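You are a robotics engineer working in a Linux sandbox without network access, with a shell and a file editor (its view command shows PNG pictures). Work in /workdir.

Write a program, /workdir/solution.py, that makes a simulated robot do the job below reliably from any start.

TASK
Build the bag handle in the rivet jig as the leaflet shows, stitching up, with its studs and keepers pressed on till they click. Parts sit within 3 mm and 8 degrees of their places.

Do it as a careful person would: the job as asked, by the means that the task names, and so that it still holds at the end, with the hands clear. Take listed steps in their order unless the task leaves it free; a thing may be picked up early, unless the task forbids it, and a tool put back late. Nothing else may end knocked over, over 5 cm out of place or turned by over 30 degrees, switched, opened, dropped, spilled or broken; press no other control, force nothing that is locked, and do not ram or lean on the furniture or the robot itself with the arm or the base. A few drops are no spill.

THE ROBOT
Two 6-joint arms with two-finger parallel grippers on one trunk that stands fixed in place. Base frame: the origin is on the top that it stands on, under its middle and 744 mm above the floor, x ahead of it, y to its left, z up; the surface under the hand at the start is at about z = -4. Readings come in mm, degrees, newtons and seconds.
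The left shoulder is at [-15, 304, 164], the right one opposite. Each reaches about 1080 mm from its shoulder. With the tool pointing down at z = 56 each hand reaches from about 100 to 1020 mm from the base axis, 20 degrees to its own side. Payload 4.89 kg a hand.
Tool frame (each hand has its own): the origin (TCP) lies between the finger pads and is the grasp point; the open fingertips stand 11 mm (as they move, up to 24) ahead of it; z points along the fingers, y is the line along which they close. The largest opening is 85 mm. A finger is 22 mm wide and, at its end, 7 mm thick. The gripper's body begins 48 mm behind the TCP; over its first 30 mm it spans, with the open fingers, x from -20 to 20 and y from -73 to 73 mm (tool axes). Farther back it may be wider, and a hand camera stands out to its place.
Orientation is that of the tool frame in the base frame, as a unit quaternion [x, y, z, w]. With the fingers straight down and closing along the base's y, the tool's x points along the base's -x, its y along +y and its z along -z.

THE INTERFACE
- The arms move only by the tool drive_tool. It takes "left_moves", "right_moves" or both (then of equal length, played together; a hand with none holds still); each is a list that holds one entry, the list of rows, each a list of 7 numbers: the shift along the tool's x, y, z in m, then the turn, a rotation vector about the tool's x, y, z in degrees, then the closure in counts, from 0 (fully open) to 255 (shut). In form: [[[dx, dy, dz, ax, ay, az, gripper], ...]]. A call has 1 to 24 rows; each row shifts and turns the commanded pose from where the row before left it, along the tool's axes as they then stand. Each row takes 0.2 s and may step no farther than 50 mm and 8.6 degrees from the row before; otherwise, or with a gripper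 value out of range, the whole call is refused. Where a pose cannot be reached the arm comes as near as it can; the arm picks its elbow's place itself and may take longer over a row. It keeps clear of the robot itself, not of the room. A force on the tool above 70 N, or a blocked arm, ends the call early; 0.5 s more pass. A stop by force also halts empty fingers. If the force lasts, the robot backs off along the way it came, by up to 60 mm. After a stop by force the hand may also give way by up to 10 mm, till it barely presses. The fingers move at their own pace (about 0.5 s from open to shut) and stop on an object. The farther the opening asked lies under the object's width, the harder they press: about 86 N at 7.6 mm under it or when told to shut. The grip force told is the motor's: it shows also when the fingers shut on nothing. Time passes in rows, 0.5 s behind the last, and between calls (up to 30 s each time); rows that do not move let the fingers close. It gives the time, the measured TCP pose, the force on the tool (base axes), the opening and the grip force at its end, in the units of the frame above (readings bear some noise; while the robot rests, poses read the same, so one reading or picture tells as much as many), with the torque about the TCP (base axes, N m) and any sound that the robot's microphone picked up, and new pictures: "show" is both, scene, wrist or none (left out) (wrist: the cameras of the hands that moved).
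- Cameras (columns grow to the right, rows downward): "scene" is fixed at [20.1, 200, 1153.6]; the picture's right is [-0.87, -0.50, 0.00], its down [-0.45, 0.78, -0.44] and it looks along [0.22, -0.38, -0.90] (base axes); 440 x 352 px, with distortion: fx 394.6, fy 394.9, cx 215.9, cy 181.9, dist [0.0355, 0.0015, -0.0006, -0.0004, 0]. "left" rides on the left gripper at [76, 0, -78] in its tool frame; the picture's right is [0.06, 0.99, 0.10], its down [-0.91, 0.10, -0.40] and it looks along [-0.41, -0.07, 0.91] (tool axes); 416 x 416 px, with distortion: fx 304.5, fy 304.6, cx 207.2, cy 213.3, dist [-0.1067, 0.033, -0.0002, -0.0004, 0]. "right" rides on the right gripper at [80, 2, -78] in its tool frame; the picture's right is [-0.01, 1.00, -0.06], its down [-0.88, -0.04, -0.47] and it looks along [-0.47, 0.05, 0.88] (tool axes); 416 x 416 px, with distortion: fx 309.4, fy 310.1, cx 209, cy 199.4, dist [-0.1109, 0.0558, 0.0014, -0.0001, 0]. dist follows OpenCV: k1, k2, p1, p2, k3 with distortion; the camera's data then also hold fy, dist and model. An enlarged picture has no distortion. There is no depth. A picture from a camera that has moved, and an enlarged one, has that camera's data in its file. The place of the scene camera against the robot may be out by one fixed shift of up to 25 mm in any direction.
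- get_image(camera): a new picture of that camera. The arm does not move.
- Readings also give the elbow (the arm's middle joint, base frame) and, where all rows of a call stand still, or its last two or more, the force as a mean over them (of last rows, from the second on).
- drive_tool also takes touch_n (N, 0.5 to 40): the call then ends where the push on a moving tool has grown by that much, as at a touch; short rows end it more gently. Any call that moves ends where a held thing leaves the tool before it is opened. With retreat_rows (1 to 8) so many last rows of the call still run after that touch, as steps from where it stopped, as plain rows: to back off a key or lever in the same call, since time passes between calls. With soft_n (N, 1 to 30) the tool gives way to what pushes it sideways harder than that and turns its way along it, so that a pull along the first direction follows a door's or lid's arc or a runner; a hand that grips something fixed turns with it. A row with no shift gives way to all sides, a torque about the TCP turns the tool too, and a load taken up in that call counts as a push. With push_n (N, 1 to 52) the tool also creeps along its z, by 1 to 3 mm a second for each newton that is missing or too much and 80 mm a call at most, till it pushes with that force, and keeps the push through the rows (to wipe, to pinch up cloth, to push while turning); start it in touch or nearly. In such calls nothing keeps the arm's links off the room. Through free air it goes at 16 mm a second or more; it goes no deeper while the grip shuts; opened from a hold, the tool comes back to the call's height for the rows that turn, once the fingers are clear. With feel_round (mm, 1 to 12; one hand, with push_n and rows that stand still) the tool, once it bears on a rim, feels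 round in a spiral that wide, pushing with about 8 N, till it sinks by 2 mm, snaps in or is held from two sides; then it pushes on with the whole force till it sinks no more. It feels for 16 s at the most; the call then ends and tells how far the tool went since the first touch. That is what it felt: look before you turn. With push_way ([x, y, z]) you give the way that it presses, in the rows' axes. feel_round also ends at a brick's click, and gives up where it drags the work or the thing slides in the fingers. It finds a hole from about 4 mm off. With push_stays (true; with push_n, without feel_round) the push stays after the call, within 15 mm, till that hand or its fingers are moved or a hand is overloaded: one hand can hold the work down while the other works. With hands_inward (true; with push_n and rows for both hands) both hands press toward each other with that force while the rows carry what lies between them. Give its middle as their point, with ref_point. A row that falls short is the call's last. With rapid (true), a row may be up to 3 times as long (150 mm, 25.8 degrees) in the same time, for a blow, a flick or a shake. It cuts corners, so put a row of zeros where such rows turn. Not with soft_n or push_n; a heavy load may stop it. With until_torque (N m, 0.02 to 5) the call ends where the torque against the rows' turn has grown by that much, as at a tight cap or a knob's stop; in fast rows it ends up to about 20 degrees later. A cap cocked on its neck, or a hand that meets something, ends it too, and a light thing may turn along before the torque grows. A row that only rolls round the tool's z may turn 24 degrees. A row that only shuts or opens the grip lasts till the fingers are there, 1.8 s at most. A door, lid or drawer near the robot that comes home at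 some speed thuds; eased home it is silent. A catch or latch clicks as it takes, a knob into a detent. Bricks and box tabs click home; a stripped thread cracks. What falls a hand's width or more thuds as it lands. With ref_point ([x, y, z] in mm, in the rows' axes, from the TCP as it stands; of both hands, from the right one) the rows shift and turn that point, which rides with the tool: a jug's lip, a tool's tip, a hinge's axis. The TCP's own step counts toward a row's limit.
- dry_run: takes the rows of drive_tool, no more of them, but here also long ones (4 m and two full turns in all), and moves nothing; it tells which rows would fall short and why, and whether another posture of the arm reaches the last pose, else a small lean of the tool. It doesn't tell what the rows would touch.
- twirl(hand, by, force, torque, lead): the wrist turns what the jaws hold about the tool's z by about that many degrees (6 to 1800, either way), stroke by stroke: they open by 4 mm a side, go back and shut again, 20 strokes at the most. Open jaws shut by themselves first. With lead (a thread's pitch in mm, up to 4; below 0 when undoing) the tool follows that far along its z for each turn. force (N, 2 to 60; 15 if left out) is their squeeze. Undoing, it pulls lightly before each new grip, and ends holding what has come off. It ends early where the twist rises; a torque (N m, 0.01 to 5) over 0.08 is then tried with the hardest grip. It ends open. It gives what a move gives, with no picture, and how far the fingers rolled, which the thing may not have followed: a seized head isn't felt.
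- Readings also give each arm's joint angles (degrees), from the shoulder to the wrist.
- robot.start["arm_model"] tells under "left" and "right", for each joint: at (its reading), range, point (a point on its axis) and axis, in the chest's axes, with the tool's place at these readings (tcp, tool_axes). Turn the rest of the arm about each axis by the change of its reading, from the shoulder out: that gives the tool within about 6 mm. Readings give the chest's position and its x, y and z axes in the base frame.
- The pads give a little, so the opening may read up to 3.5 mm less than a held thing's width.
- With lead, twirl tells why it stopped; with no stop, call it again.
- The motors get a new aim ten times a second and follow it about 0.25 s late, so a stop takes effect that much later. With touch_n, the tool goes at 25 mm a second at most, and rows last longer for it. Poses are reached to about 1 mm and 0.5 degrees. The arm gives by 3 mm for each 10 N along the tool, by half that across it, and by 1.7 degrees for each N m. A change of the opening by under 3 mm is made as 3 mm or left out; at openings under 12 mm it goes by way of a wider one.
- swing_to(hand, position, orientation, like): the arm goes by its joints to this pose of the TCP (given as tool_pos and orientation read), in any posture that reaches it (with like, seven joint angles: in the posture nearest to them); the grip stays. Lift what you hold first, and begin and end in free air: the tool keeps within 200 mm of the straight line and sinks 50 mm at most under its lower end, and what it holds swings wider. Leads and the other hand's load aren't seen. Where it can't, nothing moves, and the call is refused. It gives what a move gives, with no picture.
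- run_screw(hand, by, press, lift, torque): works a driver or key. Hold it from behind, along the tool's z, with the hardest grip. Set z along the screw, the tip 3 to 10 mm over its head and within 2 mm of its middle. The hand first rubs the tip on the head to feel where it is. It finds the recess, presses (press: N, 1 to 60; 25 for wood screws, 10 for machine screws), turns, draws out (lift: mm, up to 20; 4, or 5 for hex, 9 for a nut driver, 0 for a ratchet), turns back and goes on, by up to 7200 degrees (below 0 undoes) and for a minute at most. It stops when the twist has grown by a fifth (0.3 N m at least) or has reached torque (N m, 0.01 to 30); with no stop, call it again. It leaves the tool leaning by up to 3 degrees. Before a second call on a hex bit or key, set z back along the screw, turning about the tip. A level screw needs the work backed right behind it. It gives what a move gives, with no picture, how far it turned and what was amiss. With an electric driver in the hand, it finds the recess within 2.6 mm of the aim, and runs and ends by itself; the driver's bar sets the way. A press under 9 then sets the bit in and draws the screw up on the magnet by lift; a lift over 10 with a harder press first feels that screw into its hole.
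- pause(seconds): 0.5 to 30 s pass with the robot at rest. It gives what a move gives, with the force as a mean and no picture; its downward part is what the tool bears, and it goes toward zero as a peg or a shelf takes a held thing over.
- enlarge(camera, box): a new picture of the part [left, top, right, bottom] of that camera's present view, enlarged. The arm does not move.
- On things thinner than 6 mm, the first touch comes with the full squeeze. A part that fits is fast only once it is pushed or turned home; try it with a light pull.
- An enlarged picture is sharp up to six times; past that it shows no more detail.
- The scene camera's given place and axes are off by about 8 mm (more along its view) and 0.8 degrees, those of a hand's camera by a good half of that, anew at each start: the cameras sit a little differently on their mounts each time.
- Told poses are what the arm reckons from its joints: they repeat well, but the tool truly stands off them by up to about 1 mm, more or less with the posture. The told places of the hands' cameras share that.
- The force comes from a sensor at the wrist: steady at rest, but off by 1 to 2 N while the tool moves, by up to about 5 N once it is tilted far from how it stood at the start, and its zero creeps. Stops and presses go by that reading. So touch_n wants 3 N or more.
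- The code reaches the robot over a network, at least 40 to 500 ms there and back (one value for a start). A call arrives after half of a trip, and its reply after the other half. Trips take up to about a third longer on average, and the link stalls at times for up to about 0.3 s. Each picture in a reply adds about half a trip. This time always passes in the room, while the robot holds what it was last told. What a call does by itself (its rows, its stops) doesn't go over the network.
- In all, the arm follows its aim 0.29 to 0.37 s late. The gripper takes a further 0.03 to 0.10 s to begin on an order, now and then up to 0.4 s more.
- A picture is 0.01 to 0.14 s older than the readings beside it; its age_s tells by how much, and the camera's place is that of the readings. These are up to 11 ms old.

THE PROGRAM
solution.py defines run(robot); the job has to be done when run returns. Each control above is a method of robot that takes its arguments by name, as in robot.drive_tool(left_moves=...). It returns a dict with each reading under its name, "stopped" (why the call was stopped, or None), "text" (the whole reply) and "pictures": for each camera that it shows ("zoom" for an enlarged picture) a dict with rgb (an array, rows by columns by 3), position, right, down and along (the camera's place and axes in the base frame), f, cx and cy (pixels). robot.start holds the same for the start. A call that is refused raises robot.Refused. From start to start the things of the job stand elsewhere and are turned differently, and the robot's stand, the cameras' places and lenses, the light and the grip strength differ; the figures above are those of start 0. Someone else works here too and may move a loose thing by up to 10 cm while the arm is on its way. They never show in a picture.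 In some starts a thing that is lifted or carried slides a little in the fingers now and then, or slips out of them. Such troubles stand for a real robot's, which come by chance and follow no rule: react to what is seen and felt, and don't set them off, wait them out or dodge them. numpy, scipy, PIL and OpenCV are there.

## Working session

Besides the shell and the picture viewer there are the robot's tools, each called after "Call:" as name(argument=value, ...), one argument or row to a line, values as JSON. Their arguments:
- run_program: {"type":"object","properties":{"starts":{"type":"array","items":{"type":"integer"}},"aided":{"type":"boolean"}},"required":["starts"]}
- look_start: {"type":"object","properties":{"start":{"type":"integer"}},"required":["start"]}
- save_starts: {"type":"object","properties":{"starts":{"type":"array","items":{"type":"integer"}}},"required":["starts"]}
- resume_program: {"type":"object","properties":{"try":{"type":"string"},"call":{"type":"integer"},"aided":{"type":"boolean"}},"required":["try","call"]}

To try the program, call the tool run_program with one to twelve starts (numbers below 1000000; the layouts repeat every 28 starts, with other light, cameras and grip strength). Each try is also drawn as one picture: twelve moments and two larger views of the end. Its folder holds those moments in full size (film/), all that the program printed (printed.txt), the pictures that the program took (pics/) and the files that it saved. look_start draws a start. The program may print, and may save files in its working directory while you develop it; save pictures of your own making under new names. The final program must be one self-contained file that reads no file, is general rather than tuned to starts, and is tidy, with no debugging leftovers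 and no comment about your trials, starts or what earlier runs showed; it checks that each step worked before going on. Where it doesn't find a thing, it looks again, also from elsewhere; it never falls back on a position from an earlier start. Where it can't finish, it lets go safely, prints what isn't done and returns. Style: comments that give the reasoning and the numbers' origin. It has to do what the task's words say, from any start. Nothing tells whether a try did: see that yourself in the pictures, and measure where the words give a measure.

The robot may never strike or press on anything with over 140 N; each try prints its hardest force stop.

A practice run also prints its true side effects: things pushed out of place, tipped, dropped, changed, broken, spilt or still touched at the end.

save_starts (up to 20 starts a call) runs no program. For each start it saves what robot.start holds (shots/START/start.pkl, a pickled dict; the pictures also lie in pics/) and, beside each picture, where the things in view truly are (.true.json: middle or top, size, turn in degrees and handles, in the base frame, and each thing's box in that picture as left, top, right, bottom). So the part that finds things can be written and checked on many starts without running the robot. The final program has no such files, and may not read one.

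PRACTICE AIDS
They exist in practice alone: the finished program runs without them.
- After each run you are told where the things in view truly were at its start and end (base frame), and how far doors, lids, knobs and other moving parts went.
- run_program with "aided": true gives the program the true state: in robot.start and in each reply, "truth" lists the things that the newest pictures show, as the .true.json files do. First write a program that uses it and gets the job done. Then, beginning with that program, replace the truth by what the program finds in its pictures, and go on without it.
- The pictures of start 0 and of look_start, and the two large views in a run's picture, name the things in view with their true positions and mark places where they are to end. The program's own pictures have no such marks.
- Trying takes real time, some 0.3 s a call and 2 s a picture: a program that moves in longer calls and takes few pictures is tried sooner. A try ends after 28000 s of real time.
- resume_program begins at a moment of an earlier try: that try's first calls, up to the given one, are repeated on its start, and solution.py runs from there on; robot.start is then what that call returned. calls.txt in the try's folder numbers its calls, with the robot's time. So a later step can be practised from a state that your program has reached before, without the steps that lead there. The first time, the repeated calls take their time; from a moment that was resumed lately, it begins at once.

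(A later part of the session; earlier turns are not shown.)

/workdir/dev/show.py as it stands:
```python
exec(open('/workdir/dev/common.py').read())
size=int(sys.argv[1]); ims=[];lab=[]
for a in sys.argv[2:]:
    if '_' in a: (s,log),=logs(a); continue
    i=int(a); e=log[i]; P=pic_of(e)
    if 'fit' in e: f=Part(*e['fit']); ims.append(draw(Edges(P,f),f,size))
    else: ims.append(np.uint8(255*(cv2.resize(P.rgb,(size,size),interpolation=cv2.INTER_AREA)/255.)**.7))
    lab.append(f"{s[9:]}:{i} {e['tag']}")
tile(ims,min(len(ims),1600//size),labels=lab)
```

Call:
run_program(
  starts=[230,234,235,236,237,238,239,240],
)

```text
start 230: the program ran to its end; ended at 1306 s after 803 calls; force stops 0; side effects: none; picture: runs/049_start230/film.png
truly, at the start (base frame, mm): beige lining strip middle [315.0, 396.0, 19.0], turned -8.0 degrees; stitched black top strip middle [318.0, 451.0, 19.0], turned -13.0 degrees; brown ring tab middle [52.0, -121.0, 18.0], turned -146.0 degrees; brown ring tab middle [113.0, -147.0, 18.0], turned -131.0 degrees; brass keeper middle [178.0, -178.0, 4.0], turned 163.0 degrees; brass keeper middle [368.0, 84.0, 4.0], turned -3.0 degrees; silver dome stud middle [387.0, -44.0, 5.0], turned -75.0 degrees; leaflet middle [568.0, -12.0, 131.0], turned -102.0 degrees; leather rest middle [319.0, 452.0, 8.0], turned -93.0 degrees
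truly, at the end (base frame, mm): beige lining strip middle [266.0, 106.0, 21.0], turned 79.0 degrees; stitched black top strip middle [266.0, 106.0, 28.0], turned 79.0 degrees; brown ring tab middle [293.0, 239.0, 25.0], turned 79.0 degrees; brown ring tab middle [240.0, -27.0, 25.0], turned -101.0 degrees; brass rivet post middle [267.0, 106.0, 26.0], turned 135.0 degrees; brass rivet post middle [290.0, 220.0, 26.0], turned -116.0 degrees; brass rivet post middle [245.0, -7.0, 26.0], turned -24.0 degrees; brass rivet post middle [278.0, 159.0, 26.0], turned 19.0 degrees; brass rivet post middle [257.0, 54.0, 26.0], turned -64.0 degrees; brass keeper middle [283.0, 189.0, 27.0], turned -101.0 degrees; brass keeper middle [250.0, 23.0, 27.0], turned 79.0 degrees; silver dome stud middle [267.0, 106.0, 37.0], turned -147.0 degrees; silver dome stud middle [290.0, 220.0, 37.0], turned -73.0 degrees; silver dome stud middle [257.0, 54.0, 37.0], turned -35.0 degrees; silver dome stud middle [245.0, -7.0, 37.0], turned -130.0 degrees; silver dome stud middle [278.0, 159.0, 37.0], turned -65.0 degrees
Trying again: the rivet post slipped out of the fingers.
Trying again: the rivet post slipped out of the fingers.
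Trying again: the beige strip is not seen in its seat.
Trying again: the rivet post is no longer in its seat.
The handle is built; all studs and keepers have clicked.

start 234: the program ran to its end; ended at 875 s after 494 calls; force stops 0; side effects: none; picture: runs/049_start234/film.png
truly, at the start (base frame, mm): beige lining strip middle [310.0, 463.0, 12.0], turned -172.0 degrees; red core strip middle [302.0, 521.0, 12.0], turned 0.0 degrees; stitched black top strip middle [307.0, 399.0, 12.0], turned 3.0 degrees; brown ring tab middle [106.0, -92.0, 13.0], turned -66.0 degrees; brown ring tab middle [167.0, -78.0, 13.0], turned -111.0 degrees; brass keeper middle [208.0, -290.0, -1.0], turned 119.0 degrees; brass keeper middle [413.0, 142.0, -1.0], turned -77.0 degrees; silver dome stud middle [535.0, -240.0, 0.0], turned 63.0 degrees; leaflet middle [609.0, 125.0, 132.0], turned -81.0 degrees
truly, at the end (base frame, mm): stitched black top strip middle [279.0, 113.0, 22.0], turned 93.0 degrees; brown ring tab middle [272.0, 243.0, 19.0], turned 93.0 degrees; brown ring tab middle [287.0, -15.0, 19.0], turned -87.0 degrees; brass rivet post middle [273.0, 224.0, 20.0], turned 39.0 degrees; brass rivet post middle [277.0, 164.0, 20.0], turned 36.0 degrees; brass rivet post middle [279.0, 113.0, 20.0], turned -66.0 degrees; brass rivet post middle [285.0, 3.0, 20.0], turned -30.0 degrees; brass keeper middle [275.0, 194.0, 21.0], turned 94.0 degrees; brass keeper middle [284.0, 33.0, 21.0], turned -87.0 degrees; silver dome stud middle [282.0, 63.0, 30.0], turned 116.0 degrees; silver dome stud middle [279.0, 113.0, 30.0], turned 106.0 degrees; silver dome stud middle [273.0, 224.0, 30.0], turned 158.0 degrees; silver dome stud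 middle [277.0, 164.0, 30.0], turned 135.0 degrees; silver dome stud middle [285.0, 3.0, 30.0], turned 173.0 degrees; leather rest middle [306.0, 462.0, 2.0], turned -86.0 degrees; leaflet middle [609.0, 125.0, 132.0], turned -81.0 degrees
The handle is built; all studs and keepers have clicked.

start 235: the program ran to its end; ended at 851 s after 537 calls; force stops 0; side effects: none; picture: runs/049_start235/film.png
truly, at the start (base frame, mm): beige lining strip middle [244.0, 264.0, 15.0], turned 163.0 degrees; red core strip middle [291.0, 384.0, 15.0], turned 139.0 degrees; stitched black top strip middle [267.0, 321.0, 15.0], turned -22.0 degrees; brown ring tab middle [187.0, -417.0, 16.0], turned -92.0 degrees; brown ring tab middle [249.0, -433.0, 16.0], turned -94.0 degrees; brass rivet post middle [359.0, -242.0, 6.0], turned -162.0 degrees; brass rivet post middle [343.0, -120.0, 6.0], turned 164.0 degrees; brass rivet post middle [424.0, -112.0, 6.0], turned 51.0 degrees; brass rivet post middle [177.0, -13.0, 6.0], turned -125.0 degrees; brass keeper middle [380.0, -322.0, 2.0], turned 71.0 degrees; brass keeper middle [443.0, -451.0, 2.0], turned 151.0 degrees; silver dome stud middle [370.0, -163.0, 3.0], turned -95.0 degrees; silver dome stud middle [342.0, -38.0, 3.0], turned -76.0 degrees; silver dome stud middle [354.0, -398.0, 3.0], turned -145.0 degrees; silver dome stud middle [204.0, -34.0, 3.0], turned -172.0 degrees; leaflet middle [613.0, -159.0, 135.0], turned -103.0 degrees
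truly, at the end (base frame, mm): stitched black top strip middle [273.0, -64.0, 29.0], turned -94.0 degrees; brown ring tab middle [283.0, 82.0, 25.0], turned 86.0 degrees; brown ring tab middle [264.0, -211.0, 25.0], turned -94.0 degrees; brass keeper middle [267.0, -156.0, 27.0], turned 87.0 degrees; brass keeper middle [279.0, 28.0, 27.0], turned -94.0 degrees; silver dome stud middle [273.0, -64.0, 38.0], turned -99.0 degrees; silver dome stud middle [281.0, 61.0, 38.0], turned -50.0 degrees; silver dome stud middle [277.0, -7.0, 38.0], turned -122.0 degrees; silver dome stud middle [265.0, -190.0, 38.0], turned 149.0 degrees; silver dome stud middle [269.0, -122.0, 38.0], turned 156.0 degrees; leather rest middle [267.0, 321.0, 5.0], turned -112.0 degrees; tab rest middle [217.0, -416.0, 5.0], turned -92.0 degrees; leaflet middle [613.0, -159.0, 135.0], turned -103.0 degrees
The handle is built; all studs and keepers have clicked.

start 236: the program ran to its end; ended at 1519 s after 926 calls; force stops 0; side effects: none; picture: runs/049_start236/film.png
truly, at the start (base frame, mm): beige lining strip middle [212.0, 215.0, 12.0], turned 30.0 degrees; red core strip middle [134.0, 301.0, 12.0], turned -148.0 degrees; stitched black top strip middle [168.0, 259.0, 12.0], turned 31.0 degrees; brown ring tab middle [276.0, -442.0, 11.0], turned -107.0 degrees; brown ring tab middle [335.0, -427.0, 11.0], turned -75.0 degrees; brass rivet post middle [618.0, -341.0, 1.0], turned -107.0 degrees; brass rivet post middle [432.0, 68.0, 1.0], turned 92.0 degrees; brass rivet post middle [430.0, -396.0, 1.0], turned 163.0 degrees; brass rivet post middle [368.0, -157.0, 1.0], turned -130.0 degrees; brass keeper middle [284.0, -537.0, -3.0], turned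 76.0 degrees; brass keeper middle [503.0, -315.0, -3.0], turned 21.0 degrees; silver dome stud middle [466.0, -318.0, -2.0], turned 58.0 degrees; silver dome stud middle [154.0, -97.0, -2.0], turned 70.0 degrees; silver dome stud middle [397.0, -545.0, -2.0], turned 9.0 degrees; silver dome stud middle [539.0, -357.0, -2.0], turned 34.0 degrees; silver dome stud middle [406.0, -431.0, -2.0], turned -30.0 degrees
truly, at the end (base frame, mm): beige lining strip middle [265.0, -93.0, 14.0], turned 104.0 degrees; red core strip middle [265.0, -94.0, 18.0], turned 105.0 degrees; stitched black top strip middle [265.0, -94.0, 21.0], turned 104.0 degrees; brown ring tab middle [298.0, -224.0, 18.0], turned -76.0 degrees; brown ring tab middle [232.0, 36.0, 18.0], turned 104.0 degrees; brass rivet post middle [277.0, -144.0, 19.0], turned 58.0 degrees; brass rivet post middle [293.0, -205.0, 19.0], turned -87.0 degrees; brass keeper middle [328.0, -296.0, -3.0], turned 22.0 degrees; brass keeper middle [285.0, -174.0, 20.0], turned -76.0 degrees; silver dome stud middle [265.0, -94.0, 29.0], turned 51.0 degrees; silver dome stud middle [252.0, -43.0, 29.0], turned 58.0 degrees; silver dome stud middle [293.0, -205.0, 29.0], turned 64.0 degrees; silver dome stud middle [237.0, 17.0, 29.0], turned 64.0 degrees; silver dome stud middle [277.0, -144.0, 29.0], turned -9.0 degrees; tab rest middle [311.0, -434.0, 0.0], turned -75.0 degrees; leather rest middle [170.0, 259.0, 1.0], turned -48.0 degrees
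Trying again: the rivet post slipped out of the fingers.
Trying again: the beige strip slipped out of the fingers.
Trying again: the beige strip slipped out of the fingers.
Trying again: the dome stud slipped out of the fingers.
Trying again: the keeper slipped out of the fingers.
Trying again: the keeper slipped out of the fingers.
Trying again: the keeper was not gripped as planned.
Trying again: the keeper was not gripped as planned.
Trying again: the keeper was not gripped as planned.
Trying again: the keeper was not gripped as planned.
Trying again: the keeper was not gripped as planned.
Trying again: the keeper was not gripped as planned.
Trying again: the keeper was not gripped as planned.
Trying again: the keeper was not gripped as planned.
Trying again: the keeper was not gripped as planned.
Trying again: the keeper was not gripped as planned.
Trying again: the keeper was not gripped as planned.
The handle is not finished: the keeper was not gripped as planned. Still to be fitted: 1 x keeper.

start 237: the program ran to its end; ended at 1029 s after 593 calls; force stops 0; side effects: none; picture: runs/049_start237/film.png
truly, at the start (base frame, mm): stitched black top strip middle [354.0, 342.0, 16.0], turned 25.0 degrees; red core strip middle [323.0, 394.0, 16.0], turned 22.0 degrees; beige lining strip middle [387.0, 289.0, 16.0], turned -165.0 degrees; brown ring tab middle [241.0, -317.0, 16.0], turned -83.0 degrees; brown ring tab middle [303.0, -325.0, 16.0], turned -98.0 degrees; brass rivet post middle [458.0, -362.0, 6.0], turned -72.0 degrees; brass keeper middle [550.0, -408.0, 2.0], turned 115.0 degrees; brass keeper middle [376.0, -215.0, 2.0], turned 11.0 degrees; silver dome stud middle [476.0, -170.0, 3.0], turned -115.0 degrees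; silver dome stud middle [347.0, 85.0, 3.0], turned -96.0 degrees; silver dome stud middle [359.0, -375.0, 3.0], turned 38.0 degrees; leaflet middle [614.0, -11.0, 130.0], turned -90.0 degrees; tab rest middle [273.0, -309.0, 5.0], turned -83.0 degrees
truly, at the end (base frame, mm): stitched black top strip middle [251.0, -7.0, 19.0], turned -88.0 degrees; red core strip middle [251.0, -7.0, 22.0], turned -88.0 degrees; beige lining strip middle [251.0, -6.0, 26.0], turned 92.0 degrees; brown ring tab middle [256.0, -138.0, 22.0], turned -88.0 degrees; brown ring tab middle [247.0, 125.0, 22.0], turned 92.0 degrees; brass keeper middle [248.0, 76.0, 24.0], turned -88.0 degrees; brass keeper middle [254.0, -88.0, 24.0], turned 92.0 degrees; silver dome stud middle [247.0, 106.0, 34.0], turned 16.0 degrees; silver dome stud middle [252.0, -7.0, 34.0], turned -143.0 degrees; leather rest middle [354.0, 344.0, 6.0], turned -58.0 degrees; tab rest middle [274.0, -310.0, 5.0], turned -83.0 degrees
The handle is built; all studs and keepers have clicked.

start 238: the program ran to its end; ended at 859 s after 506 calls; force stops 0; side effects: none; picture: runs/049_start238/film.png
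truly, at the start (base frame, mm): stitched black top strip middle [272.0, 288.0, 16.0], turned -180.0 degrees; red core strip middle [273.0, 406.0, 16.0], turned 12.0 degrees; beige lining strip middle [272.0, 344.0, 16.0], turned -175.0 degrees; brown ring tab middle [401.0, -244.0, 17.0], turned -70.0 degrees; brown ring tab middle [456.0, -223.0, 17.0], turned -70.0 degrees; brass rivet post middle [426.0, 23.0, 7.0], turned 106.0 degrees; brass rivet post middle [547.0, -166.0, 7.0], turned -160.0 degrees; silver dome stud middle [360.0, 39.0, 4.0], turned -109.0 degrees; silver dome stud middle [434.0, 80.0, 4.0], turned -13.0 degrees; silver dome stud middle [340.0, 15.0, 4.0], turned -127.0 degrees; tab rest middle [427.0, -231.0, 6.0], turned -70.0 degrees; leaflet middle [639.0, 58.0, 131.0], turned -77.0 degrees; leather rest middle [271.0, 343.0, 5.0], turned -90.0 degrees
truly, at the end (base frame, mm): stitched black top strip middle [274.0, 2.0, 22.0], turned 104.0 degrees; red core strip middle [274.0, 2.0, 26.0], turned -76.0 degrees; beige lining strip middle [274.0, 1.0, 29.0], turned 104.0 degrees; brown ring tab middle [239.0, 146.0, 26.0], turned 104.0 degrees; brown ring tab middle [309.0, -141.0, 26.0], turned -76.0 degrees; brass rivet post middle [244.0, 124.0, 27.0], turned 45.0 degrees; brass rivet post middle [275.0, 2.0, 27.0], turned -147.0 degrees; brass rivet post middle [261.0, 58.0, 27.0], turned -54.0 degrees; brass rivet post middle [288.0, -56.0, 27.0], turned -108.0 degrees; brass keeper middle [296.0, -88.0, 28.0], turned 103.0 degrees; brass keeper middle [252.0, 91.0, 28.0], turned -76.0 degrees; silver dome stud middle [288.0, -56.0, 38.0], turned -78.0 degrees; silver dome stud middle [244.0, 124.0, 38.0], turned 130.0 degrees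; silver dome stud middle [275.0, 2.0, 38.0], turned -5.0 degrees; silver dome stud middle [261.0, 58.0, 38.0], turned -122.0 degrees; leather rest middle [271.0, 343.0, 5.0], turned -90.0 degrees
The handle is built; all studs and keepers have clicked.

start 239: the program ran to its end; ended at 860 s after 529 calls; force stops 0; side effects: none; picture: runs/049_start239/film.png
truly, at the start (base frame, mm): stitched black top strip middle [300.0, 418.0, 14.0], turned -180.0 degrees; red core strip middle [288.0, 472.0, 14.0], turned -176.0 degrees; beige lining strip middle [316.0, 362.0, 14.0], turned 0.0 degrees; brown ring tab middle [215.0, -207.0, 14.0], turned -88.0 degrees; brown ring tab middle [281.0, -219.0, 14.0], turned -100.0 degrees; brass rivet post middle [364.0, 22.0, 4.0], turned 138.0 degrees; brass rivet post middle [475.0, -226.0, 4.0], turned 158.0 degrees; brass keeper middle [326.0, -297.0, 0.0], turned 112.0 degrees; brass keeper middle [143.0, -239.0, 0.0], turned -59.0 degrees; silver dome stud middle [441.0, -355.0, 1.0], turned 163.0 degrees; leaflet middle [552.0, 117.0, 134.0], turned -79.0 degrees; tab rest middle [246.0, -203.0, 3.0], turned -88.0 degrees
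truly, at the end (base frame, mm): stitched black top strip middle [202.0, 88.0, 19.0], turned -75.0 degrees; beige lining strip middle [202.0, 89.0, 26.0], turned 105.0 degrees; brown ring tab middle [166.0, 229.0, 23.0], turned 105.0 degrees; brown ring tab middle [240.0, -52.0, 23.0], turned -75.0 degrees; brass rivet post middle [234.0, -32.0, 24.0], turned -173.0 degrees; brass rivet post middle [188.0, 144.0, 24.0], turned -70.0 degrees; brass keeper middle [225.0, 1.0, 25.0], turned 104.0 degrees; brass keeper middle [179.0, 177.0, 25.0], turned -75.0 degrees; silver dome stud middle [217.0, 33.0, 35.0], turned -165.0 degrees; silver dome stud middle [188.0, 144.0, 35.0], turned -115.0 degrees; silver dome stud middle [234.0, -32.0, 35.0], turned 161.0 degrees; silver dome stud middle [203.0, 88.0, 35.0], turned -101.0 degrees; leather rest middle [301.0, 417.0, 3.0], turned -73.0 degrees; tab rest middle [251.0, -204.0, 3.0], turned -88.0 degrees; leaflet middle [552.0, 117.0, 134.0], turned -79.0 degrees
The handle is built; all studs and keepers have clicked.

start 240: the program ran to its end; ended at 980 s after 586 calls; force stops 0; side effects: none; picture: runs/049_start240/film.png
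truly, at the start (base frame, mm): beige lining strip middle [266.0, 231.0, 19.0], turned -161.0 degrees; red core strip middle [240.0, 359.0, 19.0], turned 1.0 degrees; stitched black top strip middle [257.0, 290.0, 19.0], turned 11.0 degrees; brown ring tab middle [267.0, -406.0, 18.0], turned -93.0 degrees; brown ring tab middle [326.0, -423.0, 18.0], turned -93.0 degrees; brass rivet post middle [362.0, -321.0, 9.0], turned -165.0 degrees; brass rivet post middle [387.0, -510.0, 9.0], turned 120.0 degrees; brass keeper middle [372.0, -264.0, 5.0], turned 15.0 degrees; brass keeper middle [422.0, -15.0, 5.0], turned 28.0 degrees; silver dome stud middle [431.0, -130.0, 6.0], turned -167.0 degrees; silver dome stud middle [424.0, -299.0, 6.0], turned -152.0 degrees; silver dome stud middle [617.0, -414.0, 6.0], turned 15.0 degrees; silver dome stud middle [456.0, -175.0, 6.0], turned 34.0 degrees; leaflet middle [610.0, -5.0, 134.0], turned -82.0 degrees
truly, at the end (base frame, mm): beige lining strip middle [291.0, -81.0, 24.0], turned 99.0 degrees; stitched black top strip middle [290.0, -80.0, 31.0], turned -81.0 degrees; brown ring tab middle [313.0, -225.0, 28.0], turned -81.0 degrees; brown ring tab middle [268.0, 63.0, 28.0], turned 99.0 degrees; brass keeper middle [304.0, -170.0, 30.0], turned 99.0 degrees; brass keeper middle [276.0, 10.0, 30.0], turned 99.0 degrees; silver dome stud middle [271.0, 43.0, 40.0], turned -8.0 degrees; silver dome stud middle [309.0, -204.0, 40.0], turned -144.0 degrees; tab rest middle [298.0, -405.0, 8.0], turned -93.0 degrees; leather rest middle [252.0, 293.0, 8.0], turned -79.0 degrees
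The handle is built; all studs and keepers have clicked.
```

```bash
cd /workdir && grep -n "keeper" runs/049_start236/notes.txt | head -3; awk '/hover keeper/{f=1} f' runs/049_start236/notes.txt | grep -v "^view\|press\|>>" | cut -c1-200 | sed -n 8,70p
```

```text
247:hover keeper 0.97 [ 502.84 -315.25   -7.59] right 0 32 0 (180, 0, 0) t 1041.7
248:inspect 121 keeper [ 502.39 -315.29   -7.69] [-0.45 -0.04 -0.1 ] yaw -0.95 slant 0.0 trust 0.96 0.96 
251:MISHAP the keeper slipped out of the fingers [ 502.2 -315.    85.5] 1050.4
inspect 125 keeper [ 506.17 -314.18   -1.98] [0.2  0.19 0.03] yaw 0.38 slant 90.43 trust 0.7 0.7 stray
  grip [-0.55  0.38 -0.15] w -0.09 16.8 [-2.5 -0.3  2. ] [-2.26 -0.28 25.51]
set down keeper [156.06 -97.09  -3.54] 10.1 1110.0
hover keeper 1.0 [155.38 -96.4   -7.59] right 0 32 0 (0, 0, 0) t 1115.0
inspect 126 keeper [156.95 -98.31  -7.69] [ 1.58 -1.91 -0.1 ] yaw 2.71 slant 0.0 trust 0.95 0.95 stray
  grip [-0.65  0.01  0.04] w -0.09 20.3 [-0.2 -0.8 -0.5] [ 0.52 -0.53 26.09]
held 127 [ 0.43  0.06 26.37] [-0.09  0.1   0.28] [ 0.02  0.27 -0.02] trust 0.89 0.89 w 30.4
carry keeper -87.5 yaw 0.02 cost 1.58 1.58
held 128 [ 0.21  0.14 26.74] [-0.22  0.08  0.37] [-0.01  0.22  0.02] trust 0.9 0.9 w 30.4
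PLACE keeper [ 0.51 -0.34  0.65] [ 0.  -0.6 -0.4]
  eased [ 285.9 -174.8   35.8] [-1.2 -2.   5.9]
hover keeper 0.92 [ 283.97 -537.91   -7.59] right 0 32 0 (0, -8, 0) t 1158.1
inspect 129 keeper [ 283.93 -536.87   -7.69] [-0.04  1.04 -0.1 ] yaw 0.07 slant 0.0 trust 0.97 0.97 
  grip [ 0.04  0.16 -0.57] w -0.09 21.1 [-0.1 -0.9 -1.2] [-1.23 -0.07 26.89]
held 130 [-0.62 -0.16 26.95] [ 0.61 -0.14  0.06] [ 0.07  4.46 -0.11] trust 0.62 0.81 w 30.4
MISHAP the keeper slipped out of the fingers [ 387.8 -255.    78.9] 1172.4
hover keeper 1.0 [ 386.71 -255.28   -7.59] right 0 32 0 (0, 0, 0) t 1184.7
inspect 133 keeper [ 388.45 -248.62   -7.59] [ 1.74  6.66 -0.  ] yaw -10.77 slant 0.0 trust 0.11 0.11 stray
hover keeper 0.99 [ 350.11 -287.37   -7.59] right 0 12 0 (90, 0, 0) t 1190.7
inspect 134 keeper [ 343.87 -290.28   -2.31] [-6.24 -2.91  5.28] yaw 178.22 slant 89.75 trust 0.57 0.74 stray
hover keeper 0.74 [ 343.87 -290.28   -2.31] right 0 11.6 0 (270, 0, 0) t 1195.0
inspect 135 keeper [ 343.61 -289.82   -2.31] [-0.26  0.46  0.  ] yaw -0.24 slant 89.75 trust 0.64 0.64 stray
  grip [ 0.28 -0.21  0.19] w -2.35 0.0 [ 0.3 -0.9 -1.1] [ 0.4  -5.77 19.45]
MISHAP the keeper was not gripped as planned [ 349.2 -287.9   17.1] 1202.4
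hover keeper 1.0 [ 343.61 -289.82   -2.07] right 0 11.6 0 (90, 0, 0) t 1219.2
inspect 138 keeper [ 342.71 -290.74   -1.99] [-0.9  -0.92  0.08] yaw -0.76 slant 90.0 trust 0.67 0.67 stray
  grip [-0.04 -0.12  0.69] w -3.95 0.1 [ 0.2 -0.9 -1.1] [ 0.05  5.51 19.62]
MISHAP the keeper was not gripped as planned [ 348.  -288.8   17.6] 1226.5
hover keeper 1.0 [ 342.71 -290.74   -2.07] right 0 11.6 0 (270, 16, 0) t 1244.6
inspect 141 keeper [ 340.4  -290.89   -2.2 ] [-2.32 -0.15 -0.14] yaw -0.8 slant 90.0 trust 0.67 0.67 stray
  grip [-0.32 -0.24 -0.62] w -3.95 0.1 [-0.3 -0.8  0.6] [ 1.48 -5.37 20.99]
MISHAP the keeper was not gripped as planned [ 343.9 -285.    18.4] 1251.8
hover keeper 1.0 [ 340.4  -290.89   -2.07] right 0 11.6 0 (270, -16, 0) t 1271.2
inspect 144 keeper [ 341.92 -291.96   -7.58] [ 1.52 -1.08 -5.51] yaw 2.13 slant 0.54 trust 0.45 0.58 stray
hover keeper 0.58 [ 341.92 -291.96   -7.58] right 0 32 0 (0, 0, 8) t 1277.8
inspect 145 keeper [ 336.81 -293.08   -2.5 ] [-5.11 -1.12  5.08] yaw -0.4 slant 88.7 trust 0.64 0.82 stray
hover keeper 0.82 [ 336.81 -293.08   -2.5 ] right 0 11.6 0 (270, -16, 0) t 1284.8
inspect 146 keeper [ 336.76 -293.04   -2.6 ] [-0.05  0.04 -0.1 ] yaw -0.2 slant 88.7 trust 0.52 0.52 stray
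hover keeper 0.98 [ 342.87 -290.13   -7.59] right 0 12 0 (90, -16, 0) t 1288.6
inspect 147 keeper [ 336.98 -293.     -2.29] [-5.89 -2.87  5.3 ] yaw 178.63 slant 89.24 trust 0.54 0.81 stray
hover keeper 0.81 [ 336.98 -293.     -2.29] right 0 11.6 0 (270, -16, 0) t 1292.8
inspect 148 keeper [ 336.97 -292.95   -2.33] [-0.01  0.05 -0.03] yaw 0.02 slant 89.24 trust 0.67 0.67 stray
  grip [ 0.14  0.4  -0.02] w -3.45 0.1 [ 0.8 -1.4 -1.8] [-0.69 -5.97 22.  ]
MISHAP the keeper was not gripped as planned [ 344.6 -295.6   19. ] 1300.0
hover keeper 1.0 [ 336.97 -292.95   -2.07] right 0 11.6 0 (90, -16, 0) t 1331.7
inspect 151 keeper [ 335.46 -293.26   -2.31] [-1.51 -0.31 -0.24] yaw -0.53 slant 89.19 trust 0.62 0.68 stray
  grip [-0.61  0.49 -0.52] w -2.95 0.1 [-0.3 -1.3  0.3] [-0.19  5.35 21.59]
MISHAP the keeper was not gripped as planned [ 338.2 -285.9   18.5] 1339.7
hover keeper 1.0 [ 335.46 -293.27   -2.07] right 0 11.6 0 (90, 16, 0) t 1354.1
inspect 154 keeper [ 330.82 -294.97   -2.13] [-4.64 -1.7  -0.07] yaw 0.23 slant 90.0 trust 0.73 0.73 stray
  grip [ 0.21 -0.16  0.08] w -2.95 0.1 [ 0.6 -1.9 -1.8] [ 1.51  5.8  21.7 ]
MISHAP the keeper was not gripped as planned [ 338.  -297.    19.1] 1361.5
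hover keeper 1.0 [ 330.82 -294.97   -2.07] right 0 11.6 0 (270, -32, 0) t 1380.7
inspect 157 keeper [ 328.78 -294.89   -2.01] [-2.03  0.07  0.06] yaw -0.36 slant 90.0 trust 0.56 0.56 stray
  grip [-0.14 -0.73  0.09] w -2.55 0.0 [ 1.1 -2.2 -2.5] [-5.18 -5.41 21.75]
MISHAP the keeper was not gripped as planned [ 336.4 -299.5   19.2] 1387.9
hover keeper 1.0 [ 328.78 -294.89   -2.07] right 0 11.6 0 (90, 32, 0) t 1407.4
inspect 160 keeper [ 327.51 -296.75   -2.06] [-1.28 -1.85  0.01] yaw 0.53 slant 90.0 trust 0.72 0.72 stray
  grip [0.   0.15 0.09] w -2.35 0.1 [ 1.3 -1.9 -2.9] [ 5.92  5.79 21.39]
MISHAP the keeper was not gripped as planned [ 335.3 -300.4   19.2] 1414.7
hover keeper 1.0 [ 327.51 -296.75   -2.07] right 0 11.6 0 (90, -32, 0) t 1433.0
inspect 163 keeper [ 331.22 -293.81   -7.42] [ 3.71  2.93 -5.36] yaw -0.08 slant 0.07 trust 0.49 0.56 stray
hover keeper 0.56 [ 331.22 -293.81   -7.42] right 0 32 0 (0, 0, 8) t 1439.5
```

```bash
cd /workdir && python3 dev/show.py 400 049_start236 134 135 138 141 144 145 148 154; sed -n 1,137p src/44_parts.py
```

```text
# ---------------------------------------------------------------------------------------------
# The parts
# ---------------------------------------------------------------------------------------------
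def lathe(*profile):
    """Corners of a round body, from (radius, height) pairs."""
    return np.array([radius * heading(angle) + z * UP
                     for radius, z in profile for angle in range(0, 360, 10)])


def leather(title, start, end, holes, places, *other_grips):
    """A piece of the 25 mm wide leather, whose ends are rounded."""
    slab = np.vstack([lathe((5, 0), (5, LEATHER))[::3] + centre
                      for centre in corners((start + 5, end - 5), (-7.5, 7.5), [0])])
    rims = [(lathe((HOLE_RADIUS, LEATHER)) + (x, 0, 0), 1) for x in holes]
    grips = [Grip(25, ALONG, (x, 0, 3), -2, abs(x) / 3) for x in places]
    return Kind(title, [slab], rims, {0: [*grips, *other_grips]}, len(holes))


def metal(width, yaws, height, z=0, bother=0, shown=0, final=True):
    """A grip, and the same with either edge of the pads, for where there is little room."""
    return [Grip(width, yaws, (0, 0, height), z, bother + 20 * (aside != shown), aside, 0, final)
            for aside in (shown, 7, -7)]


def toppled(width, height, yaws, other_width, other_yaws):
    """Grips that right a fallen part, and others that merely move it to where there is room."""
    righting = [Grip(width, yaws, (0, 0, height), 0, less, 0, RIGHTING[0] + less, False)
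                for less in (0, 10, 20)]
    return (righting + metal(width, ALONG, height, bother=70, final=False)
            + metal(other_width, other_yaws, height, bother=95, final=False))


# A part's frame has its origin under its middle (a tab's: under its hole) and x along the handle.
# A grip meets `width` round `point` with the hand turned by one of `yaws` and leaning by `tilt`.
# The fingertips end `z` over the ground, and the point lies `shown` mm toward the camera in the
# pads. `bother` ranks the grips; only in a `final` one can the part be fitted. The fingers come
# down `spare` mm wider than the part.
Grip = collections.namedtuple("Grip", "width yaws point z bother shown tilt final spare",
                              defaults=(0, 0, True, 11))
# A kind's convex pieces, the rims that show from above (1) or below (-1), and its grips for each
# way in which it can lie: a turn about its y axis in degrees, 0 being upright.
Kind = collections.namedtuple("Kind", "title bodies rims lies holes round", defaults=(0, False))
LEATHER, HOLE_RADIUS = 3.5, 3.7
# The least and most brightness, warmth and redness of the leather in a close-up, against the jig's
# grey steel. The stitched strip is black on its stitched face only; its other face is bare flesh.
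DYES = {"beige": ((-0.8, 0.24, 0.03), (1, 0.75, 0.3)), "core": ((-2, 0.4, 0.42), (0, 2, 2)),
        "black": ((-3, -0.2, -0.12), (-0.5, 0.13, 0.12)), "tab": ((-2, 0.3, 0.22), (-0.1, 1.5, 0.8)),
        "flesh": ((-1.1, 0.13, 0), (0.3, 0.44, 0.2))}
RING = corners((30, 66), (-19, 19), (-3, 8))  # the box round a tab's ring and its loop
ALONG, ACROSS, ANY_YAW = (0, 180), (90, 270), range(0, 360, 20)
RIGHTING = (-60, 40)  # the hand can lean this far before its plug or its camera nears the table
COCKED = 14  # the lean of a post that has one side up on its pocket's rim
STRIP_GRIPS = (0, 75, -75, 100, -100)  # clear of the rest's rails and of the jig's guides
DOME = [(7.5 * x, 6.2 + 6.3 * y) for x, y, _ in map(heading, range(0, 90, 12))]
KINDS = {
    # A fallen post rests on its flange and its tip; only the flange stands high enough to grip.
    "post": Kind("rivet post",
                 [lathe((6.4, 0), (6.5, 2.2)), lathe((2.9, 2.2), (2.9, 17.1), (1.5, 19.2))],
                 [(lathe((1.5, 19.2))[::2], 1)],
                 {0: metal(5.8, ANY_YAW, 10, z=4, shown=4),
                  COCKED: metal(5.8, ANY_YAW, 12, z=7, final=False),
                  104: toppled(13, 1, [0], 13, (35, 145, 215, 325))}, round=True),
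    # A fallen stud comes to rest anywhere on its dome.
    "stud": Kind("dome stud", [lathe((7.5, 0), *DOME)],
                 [(lathe((4.1, 0)), -1), (lathe((7.5, 0)), -1)],
                 {0: metal(15, ANY_YAW, 5, z=0.7), 180: toppled(15, 3.5, ANY_YAW, 15, ANY_YAW),
                  **dict.fromkeys(range(90, 180, 15), toppled(15, 3.5, [0], 14, ANY_YAW))},
                 round=True),
    # Held across, a keeper cannot be pushed home: the fingers would meet the handle first.
    "keeper": Kind("keeper", [np.vstack([corners((-5.8, 5.8), (-15.8, 15.8), (9, 11)),
                                         corners((-5.2, 5.2), (-15.2, 15.2), [11.6])]),
                              corners((-5.8, 5.8), (-15.8, -13.2), (0, 9)),
                              corners((-5.8, 5.8), (13.2, 15.8), (0, 9))], [],
                   {0: metal(32, ALONG, 8, z=3) + metal(12, ACROSS, 10, 6.5, 45, final=False),
                    90: toppled(32, 6, [0], 11.6, ACROSS),
                    180: toppled(32, 6, ALONG, 12, ACROSS)}),
    # A tab is held where the fingers pass the outer guides. If it has fallen alongside something,
    # it is first fetched lengthwise, with one finger in its ring.
    "tab": leather("ring tab", -22, 37.5, [0], [-8],
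                   Grip(59.5, ACROSS, (7.75, 0, 3), -2, 60, final=False, spare=4.5)),
    "core": leather("core strip", -90, 90, POCKETS[1:4], STRIP_GRIPS[:3]),
    "beige": leather("beige strip", -145, 145, POCKETS, STRIP_GRIPS),
    "black": leather("stitched strip", -145, 145, POCKETS, STRIP_GRIPS),
}


class Part:
    """A part at a pose, with the trust (0 to 1) that it is really there."""

    def __init__(self, name, p, R, scale, trust=1.0):
        self.name, self.p, self.R, self.scale, self.trust = name, p, R, scale, trust
        self.kind, self.yaw = KINDS[name], bearing(R[:, 1]) - 90
        self.slant = math.degrees(math.acos(np.clip(R[2, 2], -1, 1)))
        self.lie = min(self.kind.lies, key=lambda lie: abs(lie - self.slant))

    def at(self, points):
        return self.p + self.scale * np.asarray(points) @ self.R.T

    def moved(self, p, R=np.eye(3)):
        """The same part in the frame in which its present frame has the pose (p, R)."""
        return Part(self.name, p + R @ self.p, R @ self.R, self.scale, self.trust)

    def seen_from(self, p, R):
        return self.moved(-p @ R, R.T)

    def bounds(self):
        points = np.vstack(self.kind.bodies)
        return points.min(0), points.max(0)

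    def middle(self):
        return self.at(np.mean(self.bounds(), 0))

    def foot(self):
        return self.at(np.vstack(self.kind.bodies))[:, 2].min()

    def turned(self, R):
        """The part with another orientation, its middle staying where it is."""
        turned = Part(self.name, self.p, R, self.scale, self.trust)
        return turned.moved(self.middle() - turned.middle())

    def box(self, spare=0.0):
        low, high = self.bounds()
        return self.at(corners(*zip(low - (spare, spare, 0), high + (spare, spare, 0))))

    def balls(self):
        """Balls that fill it, in rows along its length."""
        low, high = self.bounds()
        radius = max(min(high - low) / 2, 5)
        spans = [np.linspace(-half, half, math.ceil(half / 7.5) + 1)
                 for half in ((high - low) / 2 - radius).clip(0)]
        centres = (low + high) / 2 + corners(*spans)
        if self.name == "tab":  # and its ring
            centres = np.vstack([centres, corners((36, 43, 50), (-15, 15), [3]),
                                 corners([58], (-7, 7), [3])])
        return np.c_[self.at(centres), np.full(len(centres), radius * self.scale)]
```

View /workdir/out/a.png

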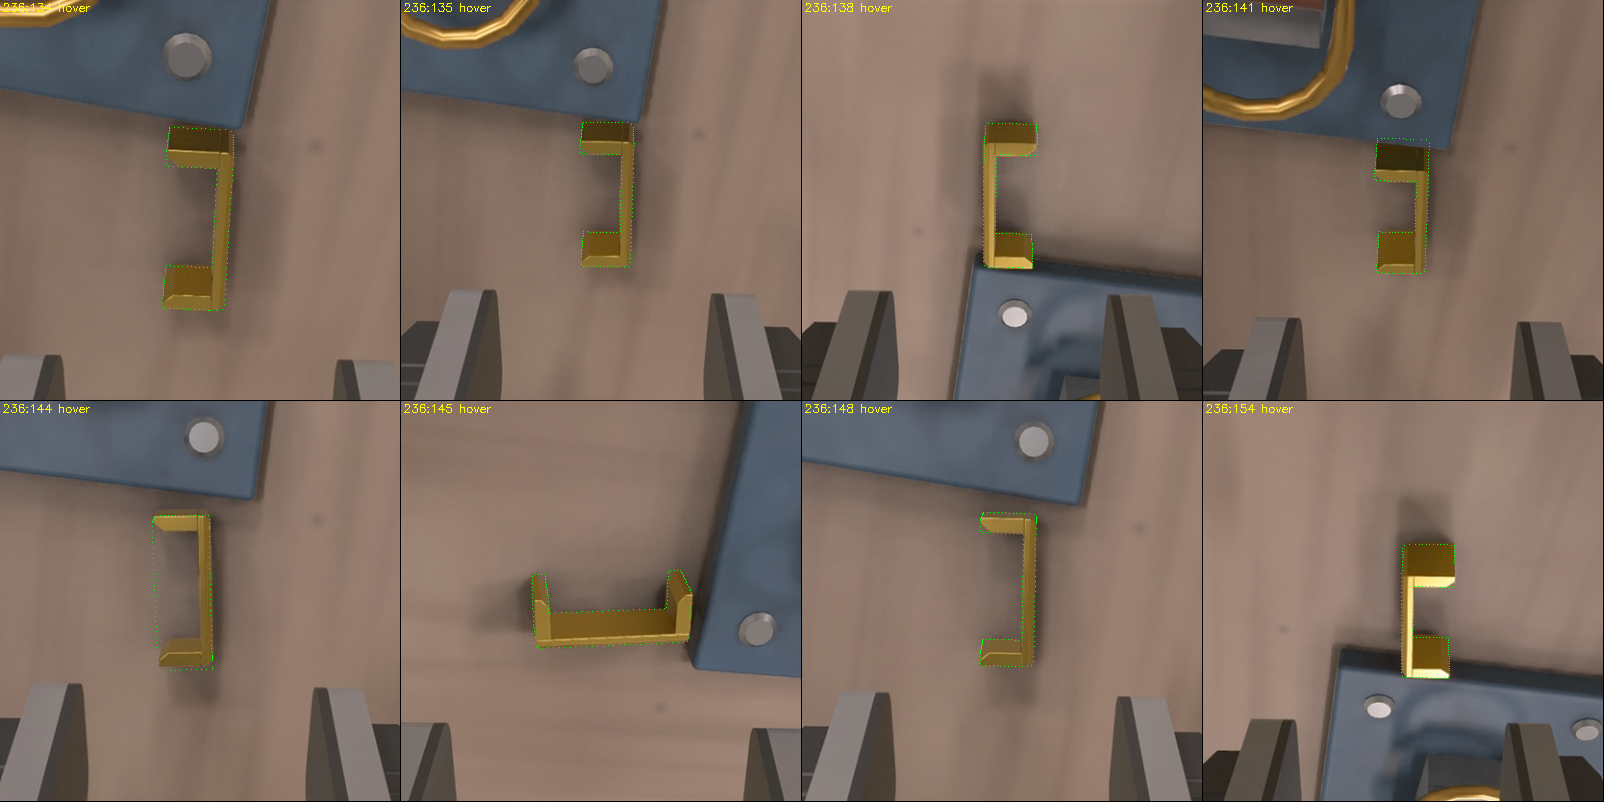

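```bash
cd /workdir && sed -n 1,75p src/42_jig.py; grep -h "DRAG" runs/*/notes.txt | wc -l
```

```text
# ---------------------------------------------------------------------------------------------
# The jig, and calibrating a hand camera on it
# ---------------------------------------------------------------------------------------------
# Sizes of the kit, measured in calibrated close-ups. The whole kit comes a few percent larger or
# smaller; that one factor ("scale") is read off the spacing of the pockets.
PLATE = (396.0, 81.0)
PLATE_TOP, BAR_TOP = 8.0, 22.0  # above the table
POCKETS = np.array([-120.0, -55.0, 0.0, 55.0, 120.0])  # along the bar, from right to left
POCKET_RADIUS, POCKET_DEPTH = 7.0, 3.0
RIM_DEPTH = 0.8  # the rim that a pocket shows lies this far under the top that the fingers feel
GUIDES = corners((-132, -32, 32, 132), (-16, 16))  # pins, 8 by 6 mm, that flank the strips
SCREWS = corners((-186, 186), (-29, 29))


class Jig:
    """The jig as one hand sees it: middle pocket (on top of the bar), bearing of the bar, scale."""

    def __init__(self, numbers):
        self.numbers = np.array(numbers, float)
        self.middle, self.yaw, self.scale = self.numbers[:3], numbers[3], numbers[4]
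        self.table = self.middle[2] - BAR_TOP * self.scale

    def at(self, points):
        """Base-frame places of points given along, across and above the bar."""
        return self.middle + self.scale * np.asarray(points) @ turn("z", self.yaw).T

    def pockets(self):
        return self.at(corners(POCKETS, [0], [-RIM_DEPTH]))

    def covers(self, points, spare=0.0):
        offset = (points - self.middle) @ turn("z", self.yaw)[:, :2] / self.scale
        return (np.abs(offset) < np.array(PLATE) / 2 + spare).all(-1)

    def slabs(self):
        """The corners of the plate and of the bar."""
        x, y = np.array(PLATE) / 2
        return [self.at(corners((-x, x), (-y, y), (-BAR_TOP, PLATE_TOP - BAR_TOP))),
                self.at(corners((-170, 170), (-12.5, 12.5), (PLATE_TOP - BAR_TOP, 0)))]

    def fittings(self):
        """The corners of the guides and of the screws."""
        boxes = [corners((x - 4, x + 4), (y - 3, y + 3), (-14, 11)) for x, y in GUIDES]
        boxes += [corners((x - 5, x + 5), (y - 5, y + 5), [-13]) for x, y in SCREWS]
        return [self.at(box) for box in boxes]

    def guides(self):
        """Small balls up the edges of the guides."""
        edges = np.vstack([corners((x - 2.5, x + 2.5), (y - 1.5, y + 1.5), (-10, -3, 4, 9.5))
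                           for x, y in GUIDES])
        return np.c_[self.at(edges), np.full(len(edges), 1.5)]

    def balls(self):
        """Balls along the rim of the plate, the edges of the bar and the guides."""
        x, y = np.array(PLATE) / 2 - 3
        rim = self.at([(x, y, -17), (x, -y, -17), (-x, -y, -17), (-x, y, -17), (x, y, -17)])
        bar = [self.at([(-163, side, -7), (163, side, -7)]) for side in (-5, 5)]
        return np.vstack([rods(*((a, b, 3, 70) for a, b in zip(rim, rim[1:])),
                               *((a, b, 7, 50) for a, b in bar)), self.guides()])


def rectangles(view, mask, least_area):
    """For each blob of the mask: middle, length, width, bearing, area, and if it is seen whole."""
    labels, _ = ndimage.label(mask)
    unseen = ndimage.binary_dilation(~view.seen, iterations=2, border_value=1)
    found = []
    for number, window in enumerate(ndimage.find_objects(labels), 1):
        cells = np.argwhere(labels[window] == number) + [w.start for w in window]
        if len(cells) * view.grain ** 2 >= least_area:
            middle, sides, angle = cv2.minAreaRect(np.int32(cells))
            yaw = bearing(view.axes[0]) + angle + (90 if sides[1] > sides[0] else 0)
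            found.append(Blob(view.place(middle), (max(sides) + 1) * view.grain,
                              (min(sides) + 1) * view.grain, yaw, len(cells) * view.grain ** 2,
                              not unseen[tuple(cells.T)].any()))
    return found

2
```

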